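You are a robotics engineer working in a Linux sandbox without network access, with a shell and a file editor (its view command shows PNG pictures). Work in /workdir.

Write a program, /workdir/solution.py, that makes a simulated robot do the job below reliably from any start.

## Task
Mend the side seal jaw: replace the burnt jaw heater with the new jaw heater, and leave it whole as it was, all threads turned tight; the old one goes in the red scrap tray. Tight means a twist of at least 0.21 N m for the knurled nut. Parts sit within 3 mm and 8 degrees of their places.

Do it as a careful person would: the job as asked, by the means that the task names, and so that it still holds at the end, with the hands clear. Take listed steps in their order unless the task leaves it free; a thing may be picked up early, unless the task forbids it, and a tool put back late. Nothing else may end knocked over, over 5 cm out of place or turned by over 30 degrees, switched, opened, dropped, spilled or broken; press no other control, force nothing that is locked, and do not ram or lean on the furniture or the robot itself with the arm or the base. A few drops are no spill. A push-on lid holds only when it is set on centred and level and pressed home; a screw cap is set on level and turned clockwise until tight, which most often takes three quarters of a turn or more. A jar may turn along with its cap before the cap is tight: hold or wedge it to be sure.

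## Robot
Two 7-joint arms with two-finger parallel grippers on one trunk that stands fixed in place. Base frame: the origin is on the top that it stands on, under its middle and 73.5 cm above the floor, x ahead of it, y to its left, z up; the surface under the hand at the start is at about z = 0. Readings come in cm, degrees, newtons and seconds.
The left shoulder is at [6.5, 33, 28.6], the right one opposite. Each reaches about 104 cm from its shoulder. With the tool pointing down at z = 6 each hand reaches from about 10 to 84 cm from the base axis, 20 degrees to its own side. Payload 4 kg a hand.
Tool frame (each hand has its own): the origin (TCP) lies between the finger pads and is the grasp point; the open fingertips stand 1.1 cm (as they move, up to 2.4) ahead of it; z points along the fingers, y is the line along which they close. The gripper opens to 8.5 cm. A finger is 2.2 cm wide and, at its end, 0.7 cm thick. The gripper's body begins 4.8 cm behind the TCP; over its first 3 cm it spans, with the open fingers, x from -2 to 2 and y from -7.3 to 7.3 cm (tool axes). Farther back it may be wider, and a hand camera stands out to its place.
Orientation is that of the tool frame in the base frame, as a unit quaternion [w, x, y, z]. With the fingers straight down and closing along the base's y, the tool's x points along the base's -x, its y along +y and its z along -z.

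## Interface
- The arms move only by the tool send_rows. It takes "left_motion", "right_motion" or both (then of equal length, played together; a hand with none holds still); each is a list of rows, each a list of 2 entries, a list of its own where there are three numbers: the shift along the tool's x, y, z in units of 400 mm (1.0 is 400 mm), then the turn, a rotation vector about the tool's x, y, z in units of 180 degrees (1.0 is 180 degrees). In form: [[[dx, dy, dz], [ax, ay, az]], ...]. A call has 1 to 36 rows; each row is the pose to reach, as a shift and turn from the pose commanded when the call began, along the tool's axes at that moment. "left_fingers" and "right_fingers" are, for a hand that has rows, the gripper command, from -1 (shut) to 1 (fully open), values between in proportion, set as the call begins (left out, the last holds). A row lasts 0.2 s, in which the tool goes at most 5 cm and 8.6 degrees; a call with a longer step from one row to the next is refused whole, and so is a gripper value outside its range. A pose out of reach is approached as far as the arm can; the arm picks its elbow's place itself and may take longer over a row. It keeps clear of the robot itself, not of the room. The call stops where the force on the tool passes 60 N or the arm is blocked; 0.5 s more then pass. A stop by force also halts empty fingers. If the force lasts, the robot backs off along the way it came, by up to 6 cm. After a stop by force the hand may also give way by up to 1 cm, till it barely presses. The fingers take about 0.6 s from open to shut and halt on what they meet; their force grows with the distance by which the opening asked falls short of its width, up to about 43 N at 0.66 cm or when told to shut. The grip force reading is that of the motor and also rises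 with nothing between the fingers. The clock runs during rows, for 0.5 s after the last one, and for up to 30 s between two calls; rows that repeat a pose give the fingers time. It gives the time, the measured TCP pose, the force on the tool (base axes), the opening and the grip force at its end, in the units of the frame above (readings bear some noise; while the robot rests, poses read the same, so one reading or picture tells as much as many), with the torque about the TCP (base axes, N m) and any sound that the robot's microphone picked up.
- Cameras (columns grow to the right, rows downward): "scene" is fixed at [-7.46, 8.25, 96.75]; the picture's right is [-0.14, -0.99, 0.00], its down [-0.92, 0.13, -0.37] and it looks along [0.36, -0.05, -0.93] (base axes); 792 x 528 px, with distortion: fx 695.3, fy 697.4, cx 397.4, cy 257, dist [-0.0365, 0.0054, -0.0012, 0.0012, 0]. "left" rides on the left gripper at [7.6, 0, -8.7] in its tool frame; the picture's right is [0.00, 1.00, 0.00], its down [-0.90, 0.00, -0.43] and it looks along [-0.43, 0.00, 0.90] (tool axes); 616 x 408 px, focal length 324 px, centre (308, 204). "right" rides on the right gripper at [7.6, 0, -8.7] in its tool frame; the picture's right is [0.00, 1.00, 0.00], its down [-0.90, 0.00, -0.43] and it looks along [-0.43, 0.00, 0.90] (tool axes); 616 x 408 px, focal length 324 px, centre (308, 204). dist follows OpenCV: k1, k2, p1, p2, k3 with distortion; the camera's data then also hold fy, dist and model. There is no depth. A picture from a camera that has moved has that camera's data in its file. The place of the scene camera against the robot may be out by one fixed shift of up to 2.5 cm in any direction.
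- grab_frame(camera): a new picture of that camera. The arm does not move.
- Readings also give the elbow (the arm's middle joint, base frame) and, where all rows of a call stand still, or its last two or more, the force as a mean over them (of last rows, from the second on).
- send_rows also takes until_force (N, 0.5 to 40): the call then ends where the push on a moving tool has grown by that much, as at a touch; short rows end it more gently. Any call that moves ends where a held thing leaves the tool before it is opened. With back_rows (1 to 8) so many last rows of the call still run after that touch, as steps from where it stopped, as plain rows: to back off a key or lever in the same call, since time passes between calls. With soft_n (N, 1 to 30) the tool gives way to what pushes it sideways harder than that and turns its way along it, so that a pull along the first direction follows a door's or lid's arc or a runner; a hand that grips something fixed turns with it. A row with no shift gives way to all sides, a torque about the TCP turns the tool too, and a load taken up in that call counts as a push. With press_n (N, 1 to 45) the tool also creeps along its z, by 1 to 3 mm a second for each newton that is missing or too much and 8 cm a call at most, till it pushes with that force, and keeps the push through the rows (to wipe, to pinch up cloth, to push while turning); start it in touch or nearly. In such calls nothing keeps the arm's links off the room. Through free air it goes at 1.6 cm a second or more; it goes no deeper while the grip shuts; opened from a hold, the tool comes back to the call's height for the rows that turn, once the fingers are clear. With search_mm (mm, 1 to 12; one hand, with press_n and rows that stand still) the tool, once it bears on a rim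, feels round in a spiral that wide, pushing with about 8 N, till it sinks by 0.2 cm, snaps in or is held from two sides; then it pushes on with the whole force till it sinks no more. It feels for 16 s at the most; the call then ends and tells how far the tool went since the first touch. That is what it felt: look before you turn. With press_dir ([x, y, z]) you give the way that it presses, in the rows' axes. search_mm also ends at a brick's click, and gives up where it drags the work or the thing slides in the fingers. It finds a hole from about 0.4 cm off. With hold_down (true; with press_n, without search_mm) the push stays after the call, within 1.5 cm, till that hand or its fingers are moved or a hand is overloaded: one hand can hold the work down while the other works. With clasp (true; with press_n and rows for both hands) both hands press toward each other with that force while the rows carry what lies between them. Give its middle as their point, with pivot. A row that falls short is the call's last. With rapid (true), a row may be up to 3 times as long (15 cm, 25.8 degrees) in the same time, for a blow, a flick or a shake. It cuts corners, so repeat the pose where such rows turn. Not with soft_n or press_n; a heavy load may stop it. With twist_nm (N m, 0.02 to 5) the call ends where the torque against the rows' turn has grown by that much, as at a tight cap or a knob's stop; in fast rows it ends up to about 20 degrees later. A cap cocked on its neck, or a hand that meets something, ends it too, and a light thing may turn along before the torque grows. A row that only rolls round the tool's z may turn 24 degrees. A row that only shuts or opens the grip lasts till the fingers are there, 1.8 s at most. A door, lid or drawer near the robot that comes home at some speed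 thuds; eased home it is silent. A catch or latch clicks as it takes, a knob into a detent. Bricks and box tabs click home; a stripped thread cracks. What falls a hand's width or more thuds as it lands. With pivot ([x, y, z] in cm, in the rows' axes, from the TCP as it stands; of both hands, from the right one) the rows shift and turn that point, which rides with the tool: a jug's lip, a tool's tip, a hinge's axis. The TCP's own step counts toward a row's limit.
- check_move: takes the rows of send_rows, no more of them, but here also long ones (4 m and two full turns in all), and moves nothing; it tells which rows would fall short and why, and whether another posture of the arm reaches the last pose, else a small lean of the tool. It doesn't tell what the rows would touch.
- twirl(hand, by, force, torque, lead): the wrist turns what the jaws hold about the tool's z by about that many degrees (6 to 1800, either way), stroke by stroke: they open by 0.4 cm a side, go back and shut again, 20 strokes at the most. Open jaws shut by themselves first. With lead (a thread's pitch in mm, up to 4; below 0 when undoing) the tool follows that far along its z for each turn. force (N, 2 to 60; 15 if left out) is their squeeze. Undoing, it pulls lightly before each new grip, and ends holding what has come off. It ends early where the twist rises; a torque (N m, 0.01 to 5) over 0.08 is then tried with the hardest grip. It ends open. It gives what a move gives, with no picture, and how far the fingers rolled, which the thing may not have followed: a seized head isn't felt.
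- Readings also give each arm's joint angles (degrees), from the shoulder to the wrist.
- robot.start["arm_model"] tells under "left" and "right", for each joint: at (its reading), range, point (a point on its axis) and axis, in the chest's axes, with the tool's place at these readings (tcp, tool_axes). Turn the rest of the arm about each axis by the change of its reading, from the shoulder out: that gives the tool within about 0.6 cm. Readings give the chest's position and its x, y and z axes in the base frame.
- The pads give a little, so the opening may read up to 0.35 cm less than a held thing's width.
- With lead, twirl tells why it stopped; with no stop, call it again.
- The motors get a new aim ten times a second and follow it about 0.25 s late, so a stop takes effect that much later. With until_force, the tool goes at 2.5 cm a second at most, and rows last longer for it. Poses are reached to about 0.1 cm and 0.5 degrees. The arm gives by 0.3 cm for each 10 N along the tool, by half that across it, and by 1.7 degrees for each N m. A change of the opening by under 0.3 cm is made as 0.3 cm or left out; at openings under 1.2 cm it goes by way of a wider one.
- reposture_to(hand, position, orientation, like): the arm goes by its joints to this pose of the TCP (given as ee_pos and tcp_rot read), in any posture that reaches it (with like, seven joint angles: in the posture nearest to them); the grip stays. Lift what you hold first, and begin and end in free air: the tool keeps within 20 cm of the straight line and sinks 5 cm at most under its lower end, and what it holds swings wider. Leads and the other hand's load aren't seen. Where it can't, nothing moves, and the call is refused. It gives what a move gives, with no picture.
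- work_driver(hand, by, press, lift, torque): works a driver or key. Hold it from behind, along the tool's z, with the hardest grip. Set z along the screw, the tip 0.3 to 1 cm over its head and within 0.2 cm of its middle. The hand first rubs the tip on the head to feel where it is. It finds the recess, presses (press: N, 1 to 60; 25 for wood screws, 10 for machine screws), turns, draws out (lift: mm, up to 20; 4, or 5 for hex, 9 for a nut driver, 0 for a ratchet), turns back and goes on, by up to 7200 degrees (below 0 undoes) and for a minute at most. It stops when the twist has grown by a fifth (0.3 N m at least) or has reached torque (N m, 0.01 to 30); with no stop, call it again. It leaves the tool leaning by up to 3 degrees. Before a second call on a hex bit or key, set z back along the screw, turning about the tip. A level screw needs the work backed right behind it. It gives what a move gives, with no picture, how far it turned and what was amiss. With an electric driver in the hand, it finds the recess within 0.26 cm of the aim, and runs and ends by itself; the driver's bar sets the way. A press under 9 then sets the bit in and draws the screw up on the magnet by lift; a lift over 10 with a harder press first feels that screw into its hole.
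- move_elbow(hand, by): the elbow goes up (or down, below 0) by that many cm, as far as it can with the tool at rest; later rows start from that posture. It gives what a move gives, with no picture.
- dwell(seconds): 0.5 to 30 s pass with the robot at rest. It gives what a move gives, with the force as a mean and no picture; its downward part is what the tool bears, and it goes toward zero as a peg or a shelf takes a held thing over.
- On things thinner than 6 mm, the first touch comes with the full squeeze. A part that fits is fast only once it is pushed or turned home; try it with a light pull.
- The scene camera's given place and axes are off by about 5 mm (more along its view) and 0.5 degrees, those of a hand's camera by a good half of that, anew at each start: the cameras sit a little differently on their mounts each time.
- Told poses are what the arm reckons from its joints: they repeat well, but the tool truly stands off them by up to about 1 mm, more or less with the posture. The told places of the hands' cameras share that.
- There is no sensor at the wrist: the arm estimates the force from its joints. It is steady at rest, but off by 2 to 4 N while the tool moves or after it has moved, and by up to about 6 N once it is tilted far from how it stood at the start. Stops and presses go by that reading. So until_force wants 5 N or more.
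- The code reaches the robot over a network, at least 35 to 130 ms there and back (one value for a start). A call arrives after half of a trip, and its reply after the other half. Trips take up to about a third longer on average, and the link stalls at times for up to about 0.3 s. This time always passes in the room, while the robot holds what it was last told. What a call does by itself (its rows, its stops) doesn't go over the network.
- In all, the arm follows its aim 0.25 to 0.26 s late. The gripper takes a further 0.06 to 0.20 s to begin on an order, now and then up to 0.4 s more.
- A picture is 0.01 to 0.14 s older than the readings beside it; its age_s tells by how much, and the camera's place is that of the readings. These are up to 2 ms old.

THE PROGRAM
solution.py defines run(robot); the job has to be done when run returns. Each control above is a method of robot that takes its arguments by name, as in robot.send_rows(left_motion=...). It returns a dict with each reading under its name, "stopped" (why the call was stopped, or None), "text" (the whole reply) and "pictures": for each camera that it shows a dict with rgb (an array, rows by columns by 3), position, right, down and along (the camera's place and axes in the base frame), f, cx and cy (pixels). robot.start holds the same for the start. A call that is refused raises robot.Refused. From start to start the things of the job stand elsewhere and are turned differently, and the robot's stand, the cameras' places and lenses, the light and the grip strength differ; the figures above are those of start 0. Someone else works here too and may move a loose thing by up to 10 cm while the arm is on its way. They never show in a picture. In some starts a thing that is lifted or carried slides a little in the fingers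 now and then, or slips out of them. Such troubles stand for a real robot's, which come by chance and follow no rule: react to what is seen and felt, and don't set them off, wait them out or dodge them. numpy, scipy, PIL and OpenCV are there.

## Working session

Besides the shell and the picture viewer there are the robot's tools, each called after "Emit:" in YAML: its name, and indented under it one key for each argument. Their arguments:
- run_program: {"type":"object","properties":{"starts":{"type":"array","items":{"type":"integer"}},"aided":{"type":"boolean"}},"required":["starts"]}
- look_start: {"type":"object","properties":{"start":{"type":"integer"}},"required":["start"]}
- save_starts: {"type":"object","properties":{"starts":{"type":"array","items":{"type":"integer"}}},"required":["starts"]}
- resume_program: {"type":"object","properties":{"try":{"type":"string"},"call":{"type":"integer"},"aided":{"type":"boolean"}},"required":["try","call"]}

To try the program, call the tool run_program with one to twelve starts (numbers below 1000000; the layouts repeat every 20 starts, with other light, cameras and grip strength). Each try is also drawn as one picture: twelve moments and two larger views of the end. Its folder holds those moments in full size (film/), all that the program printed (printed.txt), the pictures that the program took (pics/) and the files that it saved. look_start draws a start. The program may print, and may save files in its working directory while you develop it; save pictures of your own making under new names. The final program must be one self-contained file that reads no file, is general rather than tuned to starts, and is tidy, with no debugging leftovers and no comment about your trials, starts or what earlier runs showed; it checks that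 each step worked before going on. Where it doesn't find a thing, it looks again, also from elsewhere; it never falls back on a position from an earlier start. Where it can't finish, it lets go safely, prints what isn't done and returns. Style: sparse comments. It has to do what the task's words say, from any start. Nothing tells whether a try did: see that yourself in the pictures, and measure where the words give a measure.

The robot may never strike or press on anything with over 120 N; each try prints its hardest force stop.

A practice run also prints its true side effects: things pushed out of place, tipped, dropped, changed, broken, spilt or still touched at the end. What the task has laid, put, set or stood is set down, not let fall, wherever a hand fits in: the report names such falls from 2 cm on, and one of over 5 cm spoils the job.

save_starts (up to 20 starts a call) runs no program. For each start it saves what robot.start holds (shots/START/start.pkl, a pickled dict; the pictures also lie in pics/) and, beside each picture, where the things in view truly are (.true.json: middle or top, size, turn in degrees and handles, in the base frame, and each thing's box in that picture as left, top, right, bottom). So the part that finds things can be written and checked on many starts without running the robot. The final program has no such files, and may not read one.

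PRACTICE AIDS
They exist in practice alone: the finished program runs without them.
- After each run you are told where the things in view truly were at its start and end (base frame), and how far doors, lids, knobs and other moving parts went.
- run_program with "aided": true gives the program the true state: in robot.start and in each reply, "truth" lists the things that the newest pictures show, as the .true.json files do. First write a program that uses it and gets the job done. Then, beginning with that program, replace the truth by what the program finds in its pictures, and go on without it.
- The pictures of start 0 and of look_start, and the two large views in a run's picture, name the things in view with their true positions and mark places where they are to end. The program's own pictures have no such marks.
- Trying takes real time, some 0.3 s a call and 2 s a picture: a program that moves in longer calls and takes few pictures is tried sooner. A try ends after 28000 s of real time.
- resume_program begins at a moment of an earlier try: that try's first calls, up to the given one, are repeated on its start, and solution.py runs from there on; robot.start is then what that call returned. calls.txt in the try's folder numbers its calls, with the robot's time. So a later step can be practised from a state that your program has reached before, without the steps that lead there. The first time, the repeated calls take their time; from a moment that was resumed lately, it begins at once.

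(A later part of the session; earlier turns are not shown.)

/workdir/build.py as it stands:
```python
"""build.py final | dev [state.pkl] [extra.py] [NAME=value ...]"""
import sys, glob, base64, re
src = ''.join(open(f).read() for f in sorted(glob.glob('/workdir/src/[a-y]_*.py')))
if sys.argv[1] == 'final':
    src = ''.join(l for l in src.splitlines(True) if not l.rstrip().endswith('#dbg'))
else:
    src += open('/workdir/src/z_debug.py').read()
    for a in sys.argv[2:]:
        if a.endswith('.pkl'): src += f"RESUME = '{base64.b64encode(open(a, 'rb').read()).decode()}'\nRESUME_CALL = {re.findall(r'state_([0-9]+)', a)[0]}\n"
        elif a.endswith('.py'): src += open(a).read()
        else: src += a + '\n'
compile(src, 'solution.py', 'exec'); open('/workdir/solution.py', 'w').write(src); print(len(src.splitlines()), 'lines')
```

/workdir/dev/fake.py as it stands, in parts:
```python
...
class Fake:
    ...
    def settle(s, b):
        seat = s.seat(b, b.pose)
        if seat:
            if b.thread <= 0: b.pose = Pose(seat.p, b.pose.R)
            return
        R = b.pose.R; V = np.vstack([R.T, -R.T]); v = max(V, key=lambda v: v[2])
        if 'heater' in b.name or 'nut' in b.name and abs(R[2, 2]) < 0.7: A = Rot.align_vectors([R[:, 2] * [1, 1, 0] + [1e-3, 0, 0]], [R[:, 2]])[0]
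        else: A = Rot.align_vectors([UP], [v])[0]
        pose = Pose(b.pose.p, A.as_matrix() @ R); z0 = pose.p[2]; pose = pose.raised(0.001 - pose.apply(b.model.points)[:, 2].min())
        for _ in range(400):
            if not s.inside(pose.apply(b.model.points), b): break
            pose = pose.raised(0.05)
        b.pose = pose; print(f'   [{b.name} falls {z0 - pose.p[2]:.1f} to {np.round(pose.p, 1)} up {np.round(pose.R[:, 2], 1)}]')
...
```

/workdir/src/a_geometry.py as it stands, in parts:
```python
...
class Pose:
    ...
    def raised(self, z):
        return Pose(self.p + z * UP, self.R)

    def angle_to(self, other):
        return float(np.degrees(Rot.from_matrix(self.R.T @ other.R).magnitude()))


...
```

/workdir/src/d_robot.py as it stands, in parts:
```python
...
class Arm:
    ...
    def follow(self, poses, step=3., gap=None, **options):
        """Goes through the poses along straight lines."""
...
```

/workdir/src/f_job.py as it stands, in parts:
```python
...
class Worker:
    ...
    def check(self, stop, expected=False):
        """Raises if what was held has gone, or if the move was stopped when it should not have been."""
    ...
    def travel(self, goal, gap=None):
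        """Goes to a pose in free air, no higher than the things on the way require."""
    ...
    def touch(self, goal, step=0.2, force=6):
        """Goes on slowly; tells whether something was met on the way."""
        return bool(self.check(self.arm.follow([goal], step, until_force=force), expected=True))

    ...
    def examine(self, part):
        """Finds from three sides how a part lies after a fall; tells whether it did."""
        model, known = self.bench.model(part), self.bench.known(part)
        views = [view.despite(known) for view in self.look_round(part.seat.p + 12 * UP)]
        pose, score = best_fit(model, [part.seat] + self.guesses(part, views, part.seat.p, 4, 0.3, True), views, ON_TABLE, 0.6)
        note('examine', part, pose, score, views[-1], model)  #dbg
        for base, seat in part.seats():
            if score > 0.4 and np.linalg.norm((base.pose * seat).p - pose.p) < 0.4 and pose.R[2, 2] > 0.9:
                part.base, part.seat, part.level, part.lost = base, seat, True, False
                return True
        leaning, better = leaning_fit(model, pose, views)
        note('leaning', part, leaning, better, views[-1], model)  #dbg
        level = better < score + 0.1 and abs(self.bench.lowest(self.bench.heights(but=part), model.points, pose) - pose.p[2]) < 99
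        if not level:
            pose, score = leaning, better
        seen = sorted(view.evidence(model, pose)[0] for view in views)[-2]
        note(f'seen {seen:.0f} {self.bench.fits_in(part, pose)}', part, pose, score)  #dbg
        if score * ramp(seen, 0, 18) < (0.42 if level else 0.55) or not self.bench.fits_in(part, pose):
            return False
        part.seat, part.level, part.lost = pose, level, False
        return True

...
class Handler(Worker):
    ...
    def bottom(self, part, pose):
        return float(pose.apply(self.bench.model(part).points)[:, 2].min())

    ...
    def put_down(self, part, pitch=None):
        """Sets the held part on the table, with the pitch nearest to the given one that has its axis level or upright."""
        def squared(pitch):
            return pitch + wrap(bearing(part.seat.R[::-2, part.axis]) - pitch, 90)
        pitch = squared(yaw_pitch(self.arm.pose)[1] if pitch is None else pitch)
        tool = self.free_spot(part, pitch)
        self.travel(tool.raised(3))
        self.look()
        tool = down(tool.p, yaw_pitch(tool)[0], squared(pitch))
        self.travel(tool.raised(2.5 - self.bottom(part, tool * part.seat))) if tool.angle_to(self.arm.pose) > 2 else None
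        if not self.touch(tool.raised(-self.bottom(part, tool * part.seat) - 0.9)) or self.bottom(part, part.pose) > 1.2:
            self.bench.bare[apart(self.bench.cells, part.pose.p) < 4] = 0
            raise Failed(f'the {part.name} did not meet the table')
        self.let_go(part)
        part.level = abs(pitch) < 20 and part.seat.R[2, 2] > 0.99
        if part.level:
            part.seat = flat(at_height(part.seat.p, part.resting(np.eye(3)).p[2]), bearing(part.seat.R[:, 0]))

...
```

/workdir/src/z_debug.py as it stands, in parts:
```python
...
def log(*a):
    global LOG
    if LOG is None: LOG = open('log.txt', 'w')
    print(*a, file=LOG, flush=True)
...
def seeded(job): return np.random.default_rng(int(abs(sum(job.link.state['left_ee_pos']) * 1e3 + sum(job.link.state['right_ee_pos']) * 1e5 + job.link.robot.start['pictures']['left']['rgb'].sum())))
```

View /tmp/m.png

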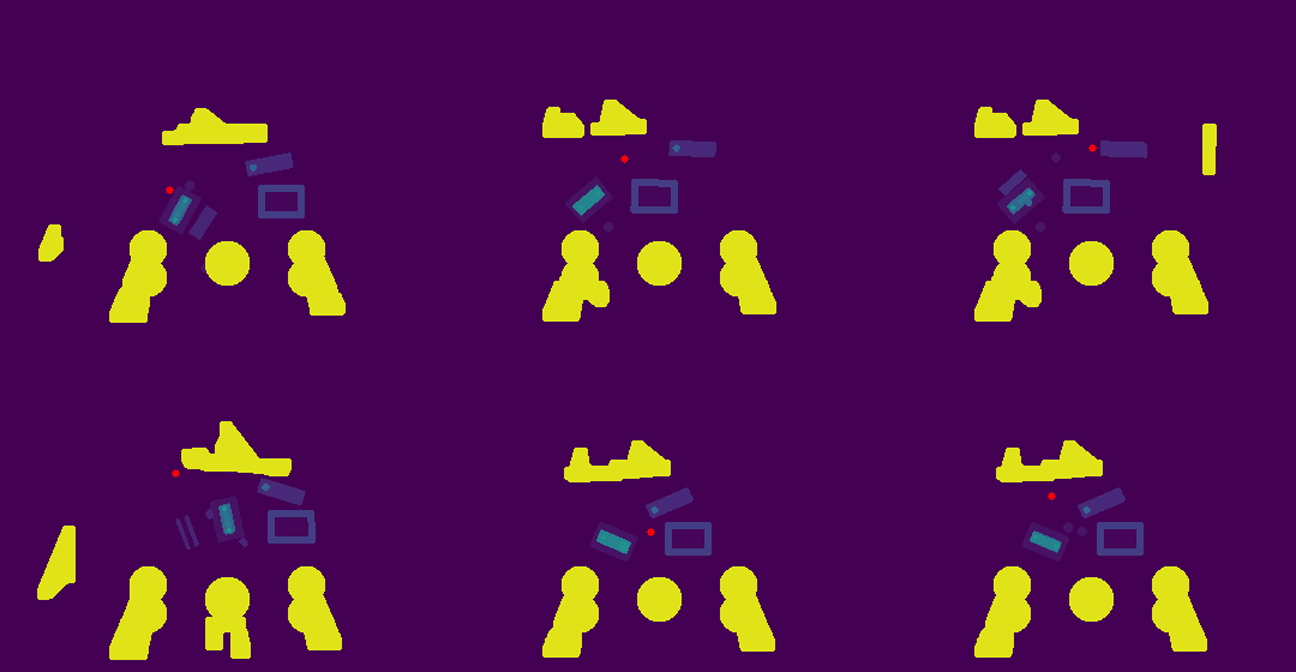

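```bash
cd /workdir && sed -i 's/level = better < score + 0.1 and abs(self.bench.lowest(self.bench.heights(but=part), model.points, pose) - pose.p\[2\]) < 99/level = better < score + 0.1/' src/f_job.py && python3 - <<'EOF'
p='/workdir/src/f_job.py'; s=open(p).read()
s=s.replace('''        self.travel(tool.raised(2.5 - self.bottom(part, tool * part.seat))) if tool.angle_to(self.arm.pose) > 2 else None
        if not self.touch(tool.raised(-self.bottom(part, tool * part.seat) - 0.9)) or self.bottom(part, part.pose) > 1.2:
''','''        tool = tool.raised(-self.bottom(part, tool * part.seat))
        if tool.angle_to(self.arm.pose) > 2:
            self.check(self.arm.follow([tool.raised(2.5)]))
        if not self.touch(tool.raised(-0.9)) or self.bottom(part, part.pose) > 1.2:
''')
open(p,'w').write(s)
EOF
python3 build.py dev; grep -l "scrap tray" shots/*/pics/*.true.json shots/*/*.true.json 2>/dev/null | cut -d/ -f2 | sort -un | tr '\n' ' '; export OMP_NUM_THREADS=1
(timeout 560 python3 dev/fake.py 0 3 nut:1:14:x180:10 guard:1:14:x180:12 "jaw heater:1:20:y90:8" > /tmp/f0.txt 2>&1 & timeout 560 python3 dev/fake.py 7 4 nut:2:14:x90:10 bar:1:14:x90:12 "burnt:1:20:y90:8" guard:2:12:here:0 > /tmp/f1.txt 2>&1; wait; cat /tmp/f0.txt /tmp/f1.txt)
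```

```text
1484 lines
0 1 2 3 4 5 6 7 8 9 10 11 12 13 14 15 16 17 18 19    [knurled nut falls 0.0 to [34.8 26.7  0.8] up [-0. -0.  1.]]
   [knurled nut falls 0.0 to [34.3  1.9  0.8] up [-0.  0.  1.]]
   [heat guard falls 0.4 to [22.5 19.7  2.6] up [ 0.  0. -1.]]
the heat guard slipped out of the fingers; trying again
   [terminal bar falls 0.0 to [20.3  4.5  0.8] up [-0.  0.  1.]]
   [burnt jaw heater falls 3.3 to [ 25.5 -23.7   1.2] up [0. 1. 0.]]
   [jaw heater falls 2.2 to [28.1  0.4  0.8] up [ 0.9  0.3 -0. ]]
the new heater slipped out of the fingers; trying again
   [jaw heater falls 0.0 to [33.1 -5.1  0.8] up [-1.   0.2  0. ]]
   [jaw heater falls 3.5 to [ 12.3 -11.4   0.8] up [-0.1 -1.  -0. ]]
   [jaw heater falls 0.0 to [17.1 -9.1  0.8] up [0.6 0.8 0. ]]
   [jaw heater falls 3.5 to [ 15.1 -11.7   0.8] up [ 0. -1.  0.]]
   [jaw heater falls 0.0 to [33.5 36.3  0.8] up [-0.  1.  0.]]
   [jaw heater falls 3.5 to [48.8 44.8  0.8] up [ 1.  0. -0.]]
the new heater stays awkward; trying again
   [jaw heater falls 3.5 to [52.8 45.4  0.8] up [ 1.  0. -0.]]
   [jaw heater falls 3.5 to [56.8 45.9  0.8] up [ 0.9  0.4 -0. ]]
   [jaw heater falls 3.5 to [60.3 47.9  0.8] up [0.9 0.4 0. ]]
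   [jaw heater falls 0.0 to [63.2 49.4  0.8] up [0.1 1.  0. ]]
   [jaw heater falls 3.5 to [64.2 53.3  0.8] up [ 0.7  0.7 -0. ]]
   [jaw heater falls 0.0 to [66.5 55.8  0.8] up [-0.3  1.  -0. ]]
the new heater stays awkward; trying again
   [jaw heater falls 3.5 to [64.5 59.6  0.8] up [-0.9 -0.3 -0. ]]
   [jaw heater falls 0.0 to [62.5 59.3  0.8] up [-1.   0.2 -0. ]]
   [jaw heater falls 3.5 to [59.6 60.4  0.8] up [ 0.7  0.7 -0. ]]
   [jaw heater falls 0.0 to [62.  59.8  0.8] up [-1.   0.3 -0. ]]
   [jaw heater falls 3.5 to [58.9 61.4  0.8] up [-0.7 -0.8 -0. ]]
   [jaw heater falls 3.5 to [57.1 59.3  0.8] up [1.  0.3 0. ]]
the new heater stays awkward; trying again
   [jaw heater falls 0.0 to [60.2 60.5  0.8] up [-1.   0.2  0. ]]
   [jaw heater falls 3.5 to [57.3 60.3  0.8] up [0.8 0.7 0. ]]
   [jaw heater falls 0.0 to [59.8 59.6  0.8] up [-0.9  0.3 -0. ]]
   [jaw heater falls 3.5 to [56.8 61.4  0.8] up [-0.7 -0.7  0. ]]
   [jaw heater falls 3.5 to [54.9 59.5  0.8] up [ 0.8  0.6 -0. ]]
   [jaw heater falls 0.0 to [57.4 60.2  0.8] up [-0.9  0.4 -0. ]]
the new heater stays awkward; trying again
   [jaw heater falls 3.5 to [54.5 60.6  0.8] up [-0.7 -0.7 -0. ]]
   [jaw heater falls 0.0 to [53.  59.3  0.8] up [-1.   0.3 -0. ]]
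   [jaw heater falls 3.6 to [50.2 60.8  0.8] up [ 0.8  0.6 -0. ]]
   [jaw heater falls 3.5 to [53.3 60.3  0.8] up [ 0.8  0.6 -0. ]]
   [jaw heater falls 0.0 to [56.  59.3  0.8] up [ 0.9 -0.4  0. ]]
   [jaw heater falls 3.5 to [59.7 58.2  0.8] up [ 0.6  0.8 -0. ]]
the new heater stays awkward; trying again
   [jaw heater falls 0.0 to [61.7 60.9  0.8] up [-1.   0.1  0. ]]
   [jaw heater falls 3.6 to [58.7 60.1  0.8] up [ 0.9  0.4 -0. ]]
   [jaw heater falls 0.0 to [61.6 60.1  0.8] up [-1.   0.1  0. ]]
   [jaw heater falls 3.5 to [58.7 61.1  0.8] up [0.9 0.3 0. ]]
   [jaw heater falls 0.0 to [61.7 59.5  0.8] up [-1.   0.2 -0. ]]
   [jaw heater falls 3.5 to [58.8 60.6  0.8] up [1.  0.3 0. ]]
the new heater stays awkward; trying again
   [jaw heater falls 0.0 to [61.8 60.3  0.8] up [-1.   0.2  0. ]]
   [jaw heater falls 3.5 to [58.9 60.2  0.8] up [ 0.7  0.7 -0. ]]
   [jaw heater falls 0.0 to [61.4 59.4  0.8] up [-0.9  0.3  0. ]]
   [jaw heater falls 3.5 to [58.4 61.2  0.8] up [-0.7 -0.7 -0. ]]
   [jaw heater falls 3.5 to [56.5 59.3  0.8] up [ 0.8  0.6 -0. ]]
   [jaw heater falls 0.0 to [59.1 60.   0.8] up [-0.9  0.3 -0. ]]
the new heater stays awkward; trying again
Stopped: it fails again and again. Not done: fit the new heater; fit the terminal bar; fit the heat guard; fit the first nut; fit the second nut.
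clock 1643 cpu 144 views 253 [('knurl', [13.7, -0.6, 0.8], 1.0, 0.0), ('knurl', [-8.3, 10.7, 0.8], 1.0, 0.0), ('heat ', [-7.4, -3.4, 2.6], -1.0, 0), ('termi', [5.3, -12.0, 0.8], 1.0, 0), ('burnt', [1.7, -0.0, 1.2], 0.0, 0), ('jaw h', [2.1, 0.0, 7.2], 1.0, 0), ('jaw h', [-27.6, 47.1, 0.8], -0.0, 0)]
   [knurled nut falls 0.0 to [17.2  9.   0.8] up [0. 0. 1.]]
   [knurled nut falls 0.0 to [34.2 13.6  0.8] up [-0.  0.  1.]]
   [heat guard falls 0.0 to [37.7 21.8  1.4] up [ 0. -0.  1.]]
   [terminal bar falls 1.6 to [12.7  8.   1.4] up [-0.3 -0.9  0. ]]
the terminal bar slipped out of the fingers; trying again
   [burnt jaw heater falls 2.2 to [29.4 11.7  0.8] up [0.7 0.7 0. ]]
the burnt heater slipped out of the fingers; trying again
   [burnt jaw heater falls 0.0 to [26.1  4.   0.8] up [ 1.   0.2 -0. ]]
   [burnt jaw heater falls 2.5 to [ 25.5 -22.1   1.2] up [0. 1. 0.]]
   [HIT scrap tray [ 25.5 -18.9   3.9] ]
   [terminal bar falls 0.0 to [16.9  2.3  1.4] up [-0.3 -0.9 -0. ]]
   [terminal bar falls 0.0 to [36.4  4.3  5.7] up [-0.3 -0.9  0. ]]
   [terminal bar falls 0.6 to [ 53.1 -24.4   0.8] up [-0.  0.  1.]]
   [heat guard falls 13.7 to [35.1 21.5  1.4] up [0. 0. 1.]]
the heat guard slipped out of the fingers; trying again
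   [heat guard falls 0.0 to [39.2 20.6  1.4] up [ 0. -0.  1.]]
   [knurled nut falls 1.6 to [34.9 24.1  1.4] up [-0.1 -1.   0. ]]
the second nut slipped out of the fingers; trying again
   [knurled nut falls 0.0 to [38.3 15.6  1.4] up [-0.1 -1.   0. ]]
   [knurled nut falls 0.6 to [ 52.2 -23.8   0.8] up [0. 0. 1.]]
The heater is replaced and both nuts are tight.
clock 972 cpu 73 views 119 [('knurl', [4.6, -0.0, 13.7], 1.0, 2160.0), ('knurl', [-4.6, -0.0, 13.7], 1.0, 2160.0), ('heat ', [0.0, 0.0, 11.5], 1.0, 0), ('termi', [0.0, 0.0, 11.8], 1.0, 0), ('burnt', [0.1, -0.0, 1.2], 0.0, 0), ('jaw h', [2.1, 0.0, 7.2], 1.0, 0), ('jaw h', [-2.1, -0.0, 7.2], 1.0, 0)]
```

```bash
cd /workdir && python3 - <<'EOF'
p='/workdir/dev/fake.py'; s=open(p).read()
s=s.replace("if 'heater' in b.name or 'nut'","if 'heater' in b.name and R[2, 2] < 0.995 or 'nut'")
open(p,'w').write(s)
EOF
cat > dev/x_inject.py <<'EOF'
MAX_CLOCK = 2400
def experiment(job, todo):
    rng = seeded(job); parts = [*job.nuts, job.guard, job.bar, job.burnt, job.new]
    for k in rng.choice(6, 2, replace=False):
        part = parts[k]; nth = 1 if k > 3 else int(rng.integers(1, 3))
        PLAN[(part.name, nth)] = rng.uniform(10, 60) if k > 3 else rng.uniform(6, 24)
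    log('PLAN', PLAN); print('PLAN', PLAN)
    return todo
EOF
python3 build.py dev dev/x_inject.py; export OMP_NUM_THREADS=1
(timeout 560 python3 dev/fake.py 0 3 "jaw heater:1:20:y90:8" > /tmp/f0.txt 2>&1 & timeout 560 python3 dev/fake.py 9 4 nut:1:24:x180:10  > /tmp/f1.txt 2>&1; wait; cat /tmp/f0.txt /tmp/f1.txt | cut -c1-250)
```

```text
1492 lines
PLAN {('new heater', 1): 17.2962725079718, ('heat guard', 2): 7.048258811873292}
   [knurled nut falls 0.0 to [34.8 26.7  0.8] up [-0. -0.  1.]]
   [knurled nut falls 0.0 to [34.3  1.9  0.8] up [-0.  0.  1.]]
   [heat guard falls 0.0 to [18.8  6.   1.4] up [-0.  0.  1.]]
   [terminal bar falls 0.0 to [29.3 -4.5  0.8] up [-0.  0.  1.]]
   [burnt jaw heater falls 3.3 to [ 25.5 -23.7   1.2] up [0. 1. 0.]]
   [jaw heater falls 12.2 to [ 41.9 -11.9   7.6] up [-0. -0.  1.]]
the new heater slipped out of the fingers; trying again
   [heat guard falls 8.3 to [19.5  6.6  1.4] up [ 0. -0.  1.]]
the heat guard slipped out of the fingers; trying again
The heater is replaced and both nuts are tight.
clock 656 cpu 42 views 74 [('knurl', [4.6, -0.0, 13.7], 1.0, 2160.0), ('knurl', [-4.6, 0.0, 13.7], 1.0, 2160.0), ('heat ', [0.0, 0.0, 11.5], 1.0, 0), ('termi', [0.0, 0.0, 11.8], 1.0, 0), ('burnt', [1.7, -0.0, 1.2], 0.0, 0), ('jaw h', [2.1, 0.0, 7.2],
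PLAN {('first nut', 2): 14.799469323199201, ('heat guard', 2): 12.824611843238403}
   [knurled nut falls 0.0 to [32.6 25.9  0.8] up [0. 0. 1.]]
   [knurled nut falls 0.0 to [25.8  6.2  0.8] up [-0.  0.  1.]]
   [heat guard falls 0.0 to [35.2 10.8  1.4] up [-0.  0.  1.]]
   [terminal bar falls 0.0 to [ 33.7 -29.7   0.8] up [-0.  0.  1.]]
   [burnt jaw heater falls 3.3 to [ 30.5 -13.6   1.2] up [ 0.  1. -0.]]
   [heat guard falls 11.9 to [31.3 12.5  2.6] up [-0.  0.  1.]]
the heat guard slipped out of the fingers; trying again
   [heat guard falls 1.2 to [31.8 12.3  1.4] up [-0.  0.  1.]]
the fingers did not close on the heat guard; trying again
   [heat guard falls 0.0 to [33.6  6.7  1.4] up [-0.  0.  1.]]
   [knurled nut falls 14.7 to [31.3 24.6  0.8] up [0. 0. 1.]]
the first nut slipped out of the fingers; trying again
The heater is replaced and both nuts are tight.
clock 712 cpu 61 views 87 [('knurl', [4.6, 0.0, 13.7], 1.0, 2160.0), ('knurl', [-4.6, 0.0, 13.7], 1.0, 2160.0), ('heat ', [0.0, 0.0, 11.5], 1.0, 0), ('termi', [0.0, 0.0, 11.8], 1.0, 0), ('burnt', [1.6, 0.0, 1.2], -0.0, 0), ('jaw h', [2.1, 0.0, 7.2], 
```

Emit:
run_program:
  starts: [0,1,2,3,4,5,6,7,8,9]
  aided: true

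```text
start 0: the program ran to its end; ended at 327 s after 153 calls; force stops 0; side effects: jaw nut is still touched; picture: runs/016_start0/film.png
truly, at the start (base frame, cm): side seal jaw middle [28.8, 14.5, 7.2], turned -64.0 degrees; jaw heater middle [43.1, -14.4, 5.0], turned -121.0 degrees; heat guard middle [28.8, 14.5, 11.5], turned -64.0 degrees; knurled nut middle [26.8, 18.6, 13.7], turned -64.0 degrees; knurled nut middle [30.8, 10.4, 13.7], turned -64.0 degrees; red scrap tray top [25.5, -22.0, 0.4], turned -90.0 degrees; leaflet middle [54.7, 15.5, 13.3], turned -89.0 degrees; heater holder middle [39.6, -20.1, 1.7], turned -121.0 degrees
truly, at the end (base frame, cm): side seal jaw middle [28.8, 14.5, 7.2], turned -64.0 degrees; jaw heater middle [43.1, -14.4, 5.0], turned -121.0 degrees; heat guard middle [28.8, 14.5, 11.6], turned -64.0 degrees; knurled nut middle [32.2, 26.6, 0.8], turned 173.0 degrees; knurled nut middle [35.7, 2.0, 31.3], turned 77.0 degrees; red scrap tray top [25.5, -22.0, 0.4], turned -90.0 degrees; leaflet middle [54.7, 15.5, 13.3], turned -89.0 degrees; heater holder middle [39.6, -20.1, 1.7], turned -121.0 degrees; scrap tray middle [25.5, -22.0, 2.5], turned -90.0 degrees
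PLAN {('first nut', 1): 20.36119627825065, ('burnt heater', 1): 27.47522117297398}
the first nut slipped out of the fingers; trying again
the arm fell short; trying again
the arm fell short; trying again
the arm fell short; trying again
the arm fell short; trying again
the arm fell short; trying again
the arm fell short; trying again
the arm fell short; trying again
the arm fell short; trying again
Stopped: it fails again and again. Not done: take off the second nut; take off the heat guard; take off the terminal bar; pick out the burnt heater; scrap the burnt heater; fit the new heater; fit the terminal bar; fit the heat guard; fit the first nut; fit the second nut.

start 1: the program ran to its end; ended at 983 s after 444 calls; force stops 0; side effects: none; picture: runs/016_start1/film.png
truly, at the start (base frame, cm): side seal jaw middle [40.8, 9.5, 7.2], turned -115.0 degrees; jaw heater middle [51.0, -6.6, 5.0], turned -119.0 degrees; terminal bar middle [40.8, 9.5, 11.8], turned -115.0 degrees; heat guard middle [40.8, 9.5, 11.5], turned -115.0 degrees; knurled nut middle [42.8, 13.6, 13.7], turned -115.0 degrees; knurled nut middle [38.9, 5.3, 13.7], turned -115.0 degrees; heater holder middle [47.8, -12.5, 1.7], turned -119.0 degrees; scrap tray middle [30.5, -17.0, 2.5], turned -90.0 degrees; leaflet middle [66.3, 9.5, 13.3], turned -89.0 degrees
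truly, at the end (base frame, cm): side seal jaw middle [40.9, 9.5, 7.2], turned -115.0 degrees; terminal bar middle [40.9, 9.4, 11.7], turned -115.0 degrees; heat guard middle [40.9, 9.4, 11.5], turned -116.0 degrees; knurled nut middle [42.8, 13.6, 13.7], turned -156.0 degrees; knurled nut middle [38.9, 5.3, 13.7], turned -34.0 degrees; burnt jaw heater middle [30.5, -18.1, 1.1], turned 2.0 degrees; red scrap tray top [30.5, -17.0, 0.4], turned -90.0 degrees; leaflet middle [66.3, 9.5, 13.3], turned -89.0 degrees; heater holder middle [47.8, -12.5, 1.7], turned -119.0 degrees; scrap tray middle [30.5, -17.0, 2.5], turned -90.0 degrees
PLAN {('terminal bar', 1): 23.50965611057201, ('burnt heater', 1): 23.133163636460548}
the terminal bar slipped out of the fingers; trying again
the burnt heater slipped out of the fingers; trying again
the first nut is not between the fingers; trying again
the first nut slipped out of the fingers; trying again
The heater is replaced and both nuts are tight.

start 2: the program ran to its end; ended at 802 s after 359 calls; force stops 0; side effects: none; picture: runs/016_start2/film.png
truly, at the start (base frame, cm): side seal jaw middle [29.0, 21.1, 7.2], turned -104.0 degrees; jaw heater middle [51.7, -11.1, 5.0], turned -98.0 degrees; jaw heater middle [28.5, 19.1, 7.2], turned -104.0 degrees; terminal bar middle [29.0, 21.1, 11.8], turned -104.0 degrees; heat guard middle [29.0, 21.1, 11.5], turned -104.0 degrees; knurled nut middle [30.1, 25.6, 13.7], turned -104.0 degrees; knurled nut middle [27.9, 16.7, 13.7], turned -104.0 degrees; burnt jaw heater middle [29.5, 23.2, 7.2], turned -104.0 degrees; red scrap tray top [30.5, -17.0, 0.4], turned -90.0 degrees; scrap tray middle [30.5, -17.0, 2.5], turned -90.0 degrees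; leaflet middle [64.4, 22.5, 13.3], turned -92.0 degrees; heater holder middle [50.8, -17.7, 1.7], turned -98.0 degrees
truly, at the end (base frame, cm): side seal jaw middle [29.0, 21.2, 7.2], turned -104.0 degrees; jaw heater middle [29.5, 23.2, 7.2], turned -158.0 degrees; jaw heater middle [28.5, 19.1, 7.2], turned -104.0 degrees; terminal bar middle [29.0, 21.2, 11.7], turned -104.0 degrees; heat guard middle [29.1, 21.2, 11.5], turned -104.0 degrees; knurled nut middle [30.1, 25.6, 13.7], turned 145.0 degrees; knurled nut middle [27.8, 16.7, 13.7], turned 77.0 degrees; burnt jaw heater middle [30.5, -18.7, 1.1], turned -75.0 degrees; red scrap tray top [30.5, -17.0, 0.4], turned -90.0 degrees; leaflet middle [64.4, 22.5, 13.3], turned -92.0 degrees
PLAN {('second nut', 1): 23.379284983866274, ('terminal bar', 2): 11.743030134729066}
the terminal bar slipped out of the fingers; trying again
The heater is replaced and both nuts are tight.

start 3: the program ran to its end; ended at 1017 s after 493 calls; force stops 0; side effects: none; picture: runs/016_start3/film.png
truly, at the start (base frame, cm): side seal jaw middle [31.4, 31.5, 7.2], turned -125.0 degrees; jaw heater middle [48.9, -6.4, 5.0], turned -100.0 degrees; jaw heater middle [30.2, 29.7, 7.2], turned -125.0 degrees; heat probe middle [31.4, 31.5, 7.9], turned -125.0 degrees; terminal bar middle [31.4, 31.5, 11.8], turned -125.0 degrees; heat guard middle [31.4, 31.5, 11.5], turned -125.0 degrees; knurled nut middle [34.1, 35.2, 13.7], turned -125.0 degrees; knurled nut middle [28.8, 27.7, 13.7], turned -125.0 degrees; burnt jaw heater middle [32.6, 33.2, 7.2], turned -125.0 degrees; red scrap tray top [30.5, -12.0, 0.4], turned -90.0 degrees; scrap tray middle [30.5, -12.0, 2.5], turned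 -90.0 degrees; heater holder middle [47.8, -13.0, 1.7], turned -100.0 degrees; leaflet middle [64.8, 20.2, 13.3], turned -94.0 degrees
truly, at the end (base frame, cm): side seal jaw middle [31.4, 31.4, 7.2], turned -125.0 degrees; jaw heater middle [48.9, -6.4, 5.0], turned -100.0 degrees; jaw heater middle [30.2, 29.7, 7.2], turned -125.0 degrees; heat probe middle [31.4, 31.4, 7.9], turned -125.0 degrees; terminal bar middle [32.0, 47.0, 0.8], turned -35.0 degrees; heat guard middle [43.9, 25.8, 1.4], turned -95.0 degrees; knurled nut middle [36.7, 22.2, 0.8], turned 3.0 degrees; burnt jaw heater middle [30.4, -10.7, 1.1], turned 62.0 degrees; red scrap tray top [30.5, -12.0, 0.4], turned -90.0 degrees; leaflet middle [64.8, 20.2, 13.3], turned -94.0 degrees; heater holder middle [47.8, -13.0, 1.7], turned -100.0 degrees; scrap tray middle [30.5, -12.0, 2.5], turned -90.0 degrees
PLAN {('heat guard', 2): 19.288046900065417, ('first nut', 1): 6.961289440746062}
the first nut slipped out of the fingers; trying again
the new heater is not between the fingers; trying again
the fingers did not close on the new heater; trying again
the new heater is nowhere to be seen; trying again
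the arm fell short; trying again
the arm fell short; trying again
the arm fell short; trying again
the arm fell short; trying again
the arm fell short; trying again
Stopped: it fails again and again. Not done: fit the new heater; fit the terminal bar; fit the heat guard; fit the first nut; fit the second nut.

start 4: the program ran to its end; ended at 860 s after 397 calls; force stops 0; side effects: none; picture: runs/016_start4/film.png
truly, at the start (base frame, cm): side seal jaw middle [33.8, 5.5, 7.2], turned -54.0 degrees; jaw heater middle [41.1, -12.5, 5.0], turned -61.0 degrees; heat guard middle [33.8, 5.5, 11.5], turned -54.0 degrees; knurled nut middle [31.2, 9.2, 13.7], turned -54.0 degrees; knurled nut middle [36.5, 1.8, 13.7], turned -54.0 degrees; red scrap tray top [30.5, -27.0, 0.4], turned -90.0 degrees; heater holder middle [44.3, -18.4, 1.7], turned -61.0 degrees; leaflet middle [65.8, 2.4, 13.3], turned -91.0 degrees; scrap tray middle [30.5, -27.0, 2.5], turned -90.0 degrees
truly, at the end (base frame, cm): side seal jaw middle [33.8, 5.4, 7.2], turned -54.0 degrees; terminal bar middle [33.8, 5.4, 11.7], turned -55.0 degrees; heat guard middle [33.7, 5.4, 11.5], turned -54.0 degrees; knurled nut middle [31.1, 9.2, 13.7], turned -49.0 degrees; knurled nut middle [36.5, 1.7, 13.7], turned 117.0 degrees; burnt jaw heater middle [30.4, -29.0, 1.1], turned -177.0 degrees; red scrap tray top [30.5, -27.0, 0.4], turned -90.0 degrees; leaflet middle [65.8, 2.4, 13.3], turned -91.0 degrees; heater holder middle [44.3, -18.4, 1.7], turned -61.0 degrees; scrap tray middle [30.5, -27.0, 2.5], turned -90.0 degrees
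PLAN {('new heater', 1): 11.94068946552587, ('burnt heater', 1): 51.29095305121506}
the burnt heater slipped out of the fingers; trying again
the new heater slipped out of the fingers; trying again
the terminal bar is not between the fingers; trying again
The heater is replaced and both nuts are tight.

start 5: the program ran to its end; ended at 919 s after 409 calls; force stops 0; side effects: none; picture: runs/016_start5/film.png
truly, at the start (base frame, cm): side seal jaw middle [29.7, 9.3, 7.2], turned -120.0 degrees; jaw heater middle [46.7, -4.4, 5.0], turned -97.0 degrees; jaw heater middle [28.6, 7.5, 7.2], turned -120.0 degrees; terminal bar middle [29.7, 9.3, 11.8], turned -120.0 degrees; heat guard middle [29.7, 9.3, 11.5], turned -120.0 degrees; knurled nut middle [32.0, 13.2, 13.7], turned -120.0 degrees; knurled nut middle [27.4, 5.3, 13.7], turned -120.0 degrees; burnt jaw heater middle [30.8, 11.1, 7.2], turned -120.0 degrees; heater holder middle [45.9, -11.1, 1.7], turned -97.0 degrees; scrap tray middle [30.5, -17.0, 2.5], turned -90.0 degrees; leaflet middle [64.9, 3.1, 13.3], turned -86.0 degrees
truly, at the end (base frame, cm): side seal jaw middle [29.7, 9.3, 7.2], turned -120.0 degrees; jaw heater middle [30.8, 11.1, 7.2], turned -174.0 degrees; jaw heater middle [28.7, 7.4, 7.2], turned -120.0 degrees; terminal bar middle [29.8, 9.3, 11.7], turned -120.0 degrees; heat guard middle [29.8, 9.3, 11.5], turned -120.0 degrees; knurled nut middle [32.0, 13.2, 13.7], turned 145.0 degrees; knurled nut middle [27.4, 5.3, 13.7], turned 108.0 degrees; burnt jaw heater middle [30.4, -18.8, 1.1], turned -113.0 degrees; red scrap tray top [30.5, -17.0, 0.4], turned -90.0 degrees; heater holder middle [45.9, -11.1, 1.7], turned -97.0 degrees;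 scrap tray middle [30.5, -17.0, 2.5], turned -90.0 degrees; leaflet middle [64.9, 3.1, 13.3], turned -86.0 degrees
PLAN {('second nut', 1): 14.441252069039278, ('heat guard', 1): 7.06398552754428}
the second nut slipped out of the fingers; trying again
the heat guard slipped out of the fingers; trying again
The heater is replaced and both nuts are tight.

start 6: the program ran to its end; ended at 894 s after 428 calls; force stops 0; side effects: jaw heater burnt was dropped, not set down; picture: runs/016_start6/film.png
truly, at the start (base frame, cm): side seal jaw middle [13.3, 3.5, 7.2], turned -71.0 degrees; jaw heater middle [36.4, -8.8, 5.0], turned -81.0 degrees; heat guard middle [13.3, 3.5, 11.5], turned -71.0 degrees; knurled nut middle [11.7, 7.9, 13.7], turned -71.0 degrees; knurled nut middle [14.8, -0.8, 13.7], turned -71.0 degrees; red scrap tray top [20.5, -22.0, 0.4], turned -90.0 degrees; heater holder middle [37.5, -15.5, 1.7], turned -81.0 degrees; leaflet middle [55.7, -1.0, 13.3], turned -90.0 degrees; scrap tray middle [20.5, -22.0, 2.5], turned -90.0 degrees
truly, at the end (base frame, cm): side seal jaw middle [13.3, 3.5, 7.2], turned -71.0 degrees; jaw heater middle [36.4, -8.8, 5.0], turned -81.0 degrees; terminal bar middle [30.3, 20.4, 0.8], turned -41.0 degrees; heat guard middle [30.3, 6.9, 1.4], turned -71.0 degrees; knurled nut middle [21.2, 9.8, 0.8], turned 178.0 degrees; knurled nut middle [24.3, 1.3, 0.8], turned -179.0 degrees; burnt jaw heater middle [22.1, -27.4, 1.1], turned 123.0 degrees; red scrap tray top [20.5, -22.0, 0.4], turned -90.0 degrees; scrap tray middle [20.5, -22.0, 2.5], turned -90.0 degrees
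PLAN {('heat guard', 2): 17.952515770078442, ('burnt heater', 1): 19.23906599425175}
the burnt heater slipped out of the fingers; trying again
the burnt heater is nowhere to be seen; trying again
the arm fell short; trying again
the arm fell short; trying again
the arm fell short; trying again
the arm fell short; trying again
the arm fell short; trying again
the arm fell short; trying again
Stopped: it fails again and again. Not done: scrap the burnt heater; fit the new heater; fit the terminal bar; fit the heat guard; fit the first nut; fit the second nut.

start 7: the program ran to its end; ended at 904 s after 379 calls; force stops 0; side effects: none; picture: runs/016_start7/film.png
truly, at the start (base frame, cm): side seal jaw middle [22.2, 19.8, 7.2], turned -29.0 degrees; jaw heater middle [39.8, -10.3, 5.0], turned -79.0 degrees; jaw heater middle [24.0, 18.8, 7.2], turned -29.0 degrees; heat guard middle [22.2, 19.8, 11.5], turned -29.0 degrees; knurled nut middle [18.2, 22.0, 13.7], turned -29.0 degrees; knurled nut middle [26.2, 17.6, 13.7], turned -29.0 degrees; burnt jaw heater middle [20.4, 20.8, 7.2], turned -29.0 degrees; red scrap tray top [25.5, -22.0, 0.4], turned -90.0 degrees; leaflet middle [59.2, 5.8, 13.3], turned -89.0 degrees; heater holder middle [41.2, -16.9, 1.7], turned -79.0 degrees
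truly, at the end (base frame, cm): side seal jaw middle [22.2, 19.7, 7.2], turned -29.0 degrees; jaw heater middle [20.3, 20.7, 7.2], turned 39.0 degrees; heat guard middle [22.0, 19.7, 11.5], turned -29.0 degrees; knurled nut middle [18.1, 21.9, 13.7], turned -178.0 degrees; knurled nut middle [26.2, 17.5, 13.7], turned 70.0 degrees; burnt jaw heater middle [21.9, -19.2, 1.1], turned 15.0 degrees; red scrap tray top [25.4, -21.9, 0.4], turned -90.0 degrees
PLAN {('burnt heater', 1): 54.45747513058594, ('terminal bar', 1): 15.164042618049509}
the terminal bar slipped out of the fingers; trying again
the burnt heater slipped out of the fingers; trying again
the second nut is not between the fingers; trying again
The heater is replaced and both nuts are tight.

start 8: the program ran to its end; ended at 882 s after 385 calls; force stops 0; side effects: none; picture: runs/016_start8/film.png
truly, at the start (base frame, cm): side seal jaw middle [35.0, 11.6, 7.2], turned -90.0 degrees; jaw heater middle [43.0, -3.1, 5.0], turned -105.0 degrees; terminal bar middle [35.0, 11.6, 11.8], turned -90.0 degrees; heat guard middle [35.0, 11.6, 11.5], turned -90.0 degrees; knurled nut middle [35.0, 16.2, 13.7], turned -90.0 degrees; knurled nut middle [35.1, 7.0, 13.7], turned -90.0 degrees; red scrap tray top [25.5, -12.0, 0.4], turned -90.0 degrees; leaflet middle [60.6, 19.9, 13.3], turned -87.0 degrees; heater holder middle [41.3, -9.7, 1.7], turned -105.0 degrees; scrap tray middle [25.5, -12.0, 2.5], turned -90.0 degrees
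truly, at the end (base frame, cm): side seal jaw middle [35.0, 11.6, 7.2], turned -90.0 degrees; terminal bar middle [35.1, 11.6, 11.7], turned -90.0 degrees; heat guard middle [35.1, 11.7, 11.5], turned -89.0 degrees; knurled nut middle [35.0, 16.2, 13.7], turned -112.0 degrees; knurled nut middle [35.1, 7.0, 13.7], turned 22.0 degrees; burnt jaw heater middle [25.4, -13.7, 1.1], turned -137.0 degrees; red scrap tray top [25.5, -12.0, 0.4], turned -90.0 degrees; leaflet middle [60.6, 19.9, 13.3], turned -87.0 degrees; heater holder middle [41.3, -9.7, 1.7], turned -105.0 degrees; scrap tray middle [25.5, -12.0, 2.5], turned -90.0 degrees
PLAN {('new heater', 1): 53.8099678907278, ('heat guard', 1): 17.87135729056266}
the heat guard slipped out of the fingers; trying again
the heat guard slipped out of the fingers; trying again
the heat guard is not between the fingers; trying again
The heater is replaced and both nuts are tight.

start 9: the program ran to its end; ended at 559 s after 286 calls; force stops 0; side effects: none; picture: runs/016_start9/film.png
truly, at the start (base frame, cm): side seal jaw middle [22.7, 16.3, 7.2], turned -138.0 degrees; jaw heater middle [51.0, -9.7, 5.0], turned -118.0 degrees; jaw heater middle [21.2, 14.9, 7.2], turned -138.0 degrees; heat probe middle [22.7, 16.3, 7.9], turned -138.0 degrees; terminal bar middle [22.7, 16.3, 11.8], turned -138.0 degrees; heat guard middle [22.7, 16.3, 11.5], turned -138.0 degrees; knurled nut middle [26.1, 19.4, 13.7], turned -138.0 degrees; knurled nut middle [19.4, 13.2, 13.7], turned -138.0 degrees; burnt jaw heater middle [24.3, 17.7, 7.2], turned -138.0 degrees; red scrap tray top [30.5, -12.0, 0.4], turned -90.0 degrees; scrap tray middle [30.5, -12.0, 2.5], turned -90.0 degrees; heater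 holder middle [47.8, -15.7, 1.7], turned -118.0 degrees; leaflet middle [59.0, 20.8, 13.3], turned -94.0 degrees
truly, at the end (base frame, cm): side seal jaw middle [22.8, 16.2, 7.2], turned -137.0 degrees; jaw heater middle [24.3, 17.6, 7.2], turned -103.0 degrees; jaw heater middle [21.2, 14.8, 7.2], turned -137.0 degrees; heat probe middle [22.8, 16.2, 7.9], turned -137.0 degrees; terminal bar middle [26.1, 10.7, 1.4], turned -139.0 degrees; heat guard middle [35.3, 10.7, 1.4], turned -137.0 degrees; knurled nut middle [32.7, 25.9, 0.8], turned -5.0 degrees; knurled nut middle [24.3, 4.8, 0.8], turned -121.0 degrees; burnt jaw heater middle [31.1, -11.6, 1.1], turned 177.0 degrees; red scrap tray top [30.5, -12.0, 0.4], turned -90.0 degrees; scrap tray middle [30.5, -12.0, 2.5], turned -90.0 degrees; leaflet middle [59.0, 20.8, 13.3], turned -94.0 degrees
PLAN {('terminal bar', 1): 7.785848755866483, ('burnt heater', 1): 24.39061679817124}
the terminal bar slipped out of the fingers; trying again
the burnt heater slipped out of the fingers; trying again
the fingers cannot get at the terminal bar; trying again
the fingers cannot get at the terminal bar; trying again
the fingers cannot get at the terminal bar; trying again
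the fingers cannot get at the terminal bar; trying again
the fingers cannot get at the terminal bar; trying again
the fingers cannot get at the terminal bar; trying again
the fingers cannot get at the terminal bar; trying again
the fingers cannot get at the terminal bar; trying again
Stopped: it fails again and again. Not done: fit the terminal bar; fit the heat guard; fit the first nut; fit the second nut.
```

```bash
cd /workdir && echo ---0; grep -n -m1 -B22 "OOPS the arm fell" runs/016_start0/log.txt | cut -c1-260; echo ---3; grep -A32 "STEP fit the new heater" runs/016_start3/log.txt | grep -v '^    \|^  File\|Trace' | cut -c1-230
```

```text
---0
73-  71 t175.3 send_rows l n4 [32.23, 26.61, 21.73] yp[-194.0, -0.0] g8.52 F[-1.2, 0.7, -1.7] J[139, 0, 130, 125, 0, 55, 4]   
74-  72 t179.3 send_rows l n17 [32.16, 26.61, 12.75] yp[-94.0, 0.0] g8.52 F[-1.0, 1.2, 0.4] J[154, -16, 138, 134, 18, 36, -116]   
75-  73 t179.3 grab_frame l n [32.16, 26.61, 12.75] yp[-94.0, 0.0] g8.52 F[-1.0, 1.2, 0.4] J[154, -16, 138, 134, 18, 36, -116]   view 13
76-examine first nut [32.25, 26.63, 0.8] u [0.0, 0.0, 1.0] score 0.66 sup 0.72 err [0.05, 0.03, 0.0] tilt 0
77-leaning first nut [32.23, 26.61, 0.68] u [-0.02, 0.04, 1.0] score 0.73 sup 0.74 err [0.03, 0.01, -0.12] tilt 0
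78-seen 37 True first nut [32.25, 26.63, 0.8] u [0.0, 0.0, 1.0] score 0.66  err [0.05, 0.03, 0.0] tilt 0
79-STEP take off the second nut call 73 t 179.3
80-  74 t185.6 send_rows l n22 [28.76, 14.48, 20.03] yp[-244.0, 0.0] g5.52 F[0.3, 2.3, -1.6] J[151, -31, 88, 124, 35, 63, -16]   
81-  75 t185.6 grab_frame l n [28.76, 14.48, 20.03] yp[-244.0, 0.0] g5.52 F[0.3, 2.3, -1.6] J[151, -31, 88, 124, 35, 63, -16]   view 14
82-sight jaw [28.79, 14.48, -0.0] u [-0.0, -0.0, 1.0] score 0.92 sup 0.93 err [-0.01, -0.02, 0.0] tilt 0 dyaw -0.4
83-  76 t188.2 send_rows l n9 [30.77, 10.29, 18.91] yp[62.0, 0.0] g3.84 F[-1.4, 1.0, 0.4] J[164, -46, 86, 118, 48, 74, 21]   
84-  77 t190.1 send_rows l n7 [30.8, 10.39, 15.45] yp[63.0, -0.0] g3.84 F[-1.2, 0.6, 1.5] J[166, -48, 91, 121, 53, 69, 18] until_force   
85-  78 t190.1 grab_frame l n [30.8, 10.39, 15.45] yp[63.0, -0.0] g3.84 F[-1.2, 0.6, 1.5] J[166, -48, 91, 121, 53, 69, 18]   view 15
86-shows second nut 0.72 jaw [28.8, 14.54, -0.0] u [-0.0, -0.0, 1.0] score 0.85 sup 0.85 err [-0.0, 0.04, 0.0] tilt 0 dyaw -0.3
87-  109 t287.1 send_rows l n5 [30.81, 10.38, 16.1] yp[-222.0, -0.0] g2.76 F[-1.6, 0.4, -0.1] J[167, -34, 104, 121, 41, 57, -43]   
88-  110 t288.3 send_rows l n1 [30.81, 10.38, 16.1] yp[-222.0, -0.0] g2.76 F[-1.6, 0.5, -0.2] J[167, -34, 104, 121, 41, 57, -43]   
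89-  111 t289.9 send_rows l n5 [30.83, 10.32, 17.04] yp[-222.0, -0.0] g2.76 F[-1.4, -0.2, -0.6] J[166, -34, 102, 120, 40, 59, -42] until_force   
90-  112 t290.8 send_rows l n2 [30.73, 10.39, 18.91] yp[-222.0, -0.0] g2.76 F[-0.8, 0.8, -0.2] J[163, -32, 99, 118, 37, 62, -40]   
91-  113 t292.3 send_rows l n8 [33.59, 3.88, 17.71] yp[-245.0, -0.0] g2.76 F[-0.9, 1.3, -0.4] J[175, -52, 92, 108, 54, 77, -34]   
92-  114 t293.0 send_rows l n7 [33.74, 3.88, 17.45] yp[-245.0, -0.0] g2.76 F[-0.9, 1.8, 0.1] J[175, -53, 91, 108, 55, 78, -35]   
93-  115 t293.8 send_rows l n7 [33.8, 3.79, 17.16] yp[-245.0, -0.0] g2.76 F[-0.4, 1.7, -0.2] J[176, -54, 92, 108, 55, 78, -35]   
94-  116 t294.5 send_rows l n6 [33.94, 3.77, 16.85] yp[-245.0, -1.0] g2.76 F[-0.5, 1.8, -0.1] J[175, -54, 92, 109, 56, 77, -35]   
95:OOPS the arm fell short call 116
---3
STEP fit the new heater call 171 t 397.6
  172 t408.6 send_rows l n24 [47.81, -13.21, 19.82] yp[80.0, -0.0] g5.52 F[-0.3, -0.1, -2.4] J[37, 52, -29, 51, 22, 82, 41]   
  173 t409.3 send_rows l n1 [47.82, -13.21, 20.07] yp[80.0, 0.0] g5.52 F[-0.9, 0.1, -0.1] J[37, 51, -29, 51, 22, 82, 40]   
  174 t409.3 grab_frame l n [47.82, -13.21, 20.07] yp[80.0, 0.0] g5.52 F[-0.9, 0.1, -0.1] J[37, 51, -29, 51, 22, 82, 40]   view 33
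sight heater holder [47.8, -13.04, 0.0] u [-0.0, 0.0, 1.0] score 0.79 sup 0.70 err [0.0, -0.04, 0.0] tilt 0 dyaw 0.2
  175 t411.8 send_rows l n8 [46.59, -19.72, 13.24] yp[-232.0, -0.0] g3.8 F[-2.4, 0.8, 0.1] J[47, 60, -17, 43, 15, 79, -7]   
  176 t412.5 send_rows l n1 [46.69, -19.6, 12.93] yp[-232.0, 0.0] g3.8 F[-1.1, -0.3, -1.1] J[46, 60, -18, 43, 15, 78, -6]   
  177 t414.7 send_rows l n8 [46.68, -19.72, 9.45] yp[-232.0, -0.0] g3.8 F[0.2, 1.0, 1.0] J[46, 62, -18, 46, 17, 74, -7] until_force   
  178 t414.7 grab_frame l n [46.68, -19.72, 9.45] yp[-232.0, -0.0] g3.8 F[0.2, 1.0, 1.0] J[46, 62, -18, 46, 17, 74, -7]   view 34
shows new heater 0.01 heater holder [47.76, -13.01, 0.0] u [0.0, 0.0, 1.0] score 0.66 sup 0.59 err [-0.04, -0.01, 0.0] tilt 0 dyaw 0.0
OOPS the new heater is not between the fingers call 178
<run_path>.Failed: the new heater is not between the fingers

  179 t415.8 send_rows l n2 [46.6, -19.76, 13.27] yp[-232.0, -0.0] g3.8 F[-2.1, -2.3, -1.9] J[46, 60, -19, 43, 16, 79, -7]   
  180 t418.2 send_rows l n9 [47.9, -13.01, 20.0] yp[80.0, 0.0] g5.52 F[-2.5, 0.7, 0.0] J[37, 51, -29, 52, 22, 82, 40]   
  181 t418.2 grab_frame l n [47.9, -13.01, 20.0] yp[80.0, 0.0] g5.52 F[-2.5, 0.7, 0.0] J[37, 51, -29, 52, 22, 82, 40]   view 35
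sight heater holder [47.77, -13.04, 0.0] u [-0.0, 0.0, 1.0] score 0.80 sup 0.72 err [-0.03, -0.04, 0.0] tilt 0 dyaw 0.2
  182 t420.5 send_rows l n8 [46.52, -19.78, 13.29] yp[-232.0, 0.0] g3.8 F[-1.7, 0.7, -1.0] J[47, 60, -18, 43, 15, 79, -7]   
  183 t421.2 send_rows l n1 [46.65, -19.64, 12.93] yp[-232.0, -0.0] g3.8 F[-1.8, 0.3, 1.5] J[47, 60, -17, 44, 16, 78, -7]   
  184 t423.4 send_rows l n8 [46.65, -19.68, 9.34] yp[-232.0, -0.0] g3.8 F[0.4, 0.6, -0.8] J[46, 62, -19, 46, 18, 74, -8] until_force   
  185 t423.4 grab_frame l n [46.65, -19.68, 9.34] yp[-232.0, -0.0] g3.8 F[0.4, 0.6, -0.8] J[46, 62, -19, 46, 18, 74, -8]   view 36
shows new heater 0.01 heater holder [47.8, -13.0, 0.0] u [-0.0, 0.0, 1.0] score 0.68 sup 0.61 err [-0.0, -0.0, 0.0] tilt 0 dyaw 0.1
```

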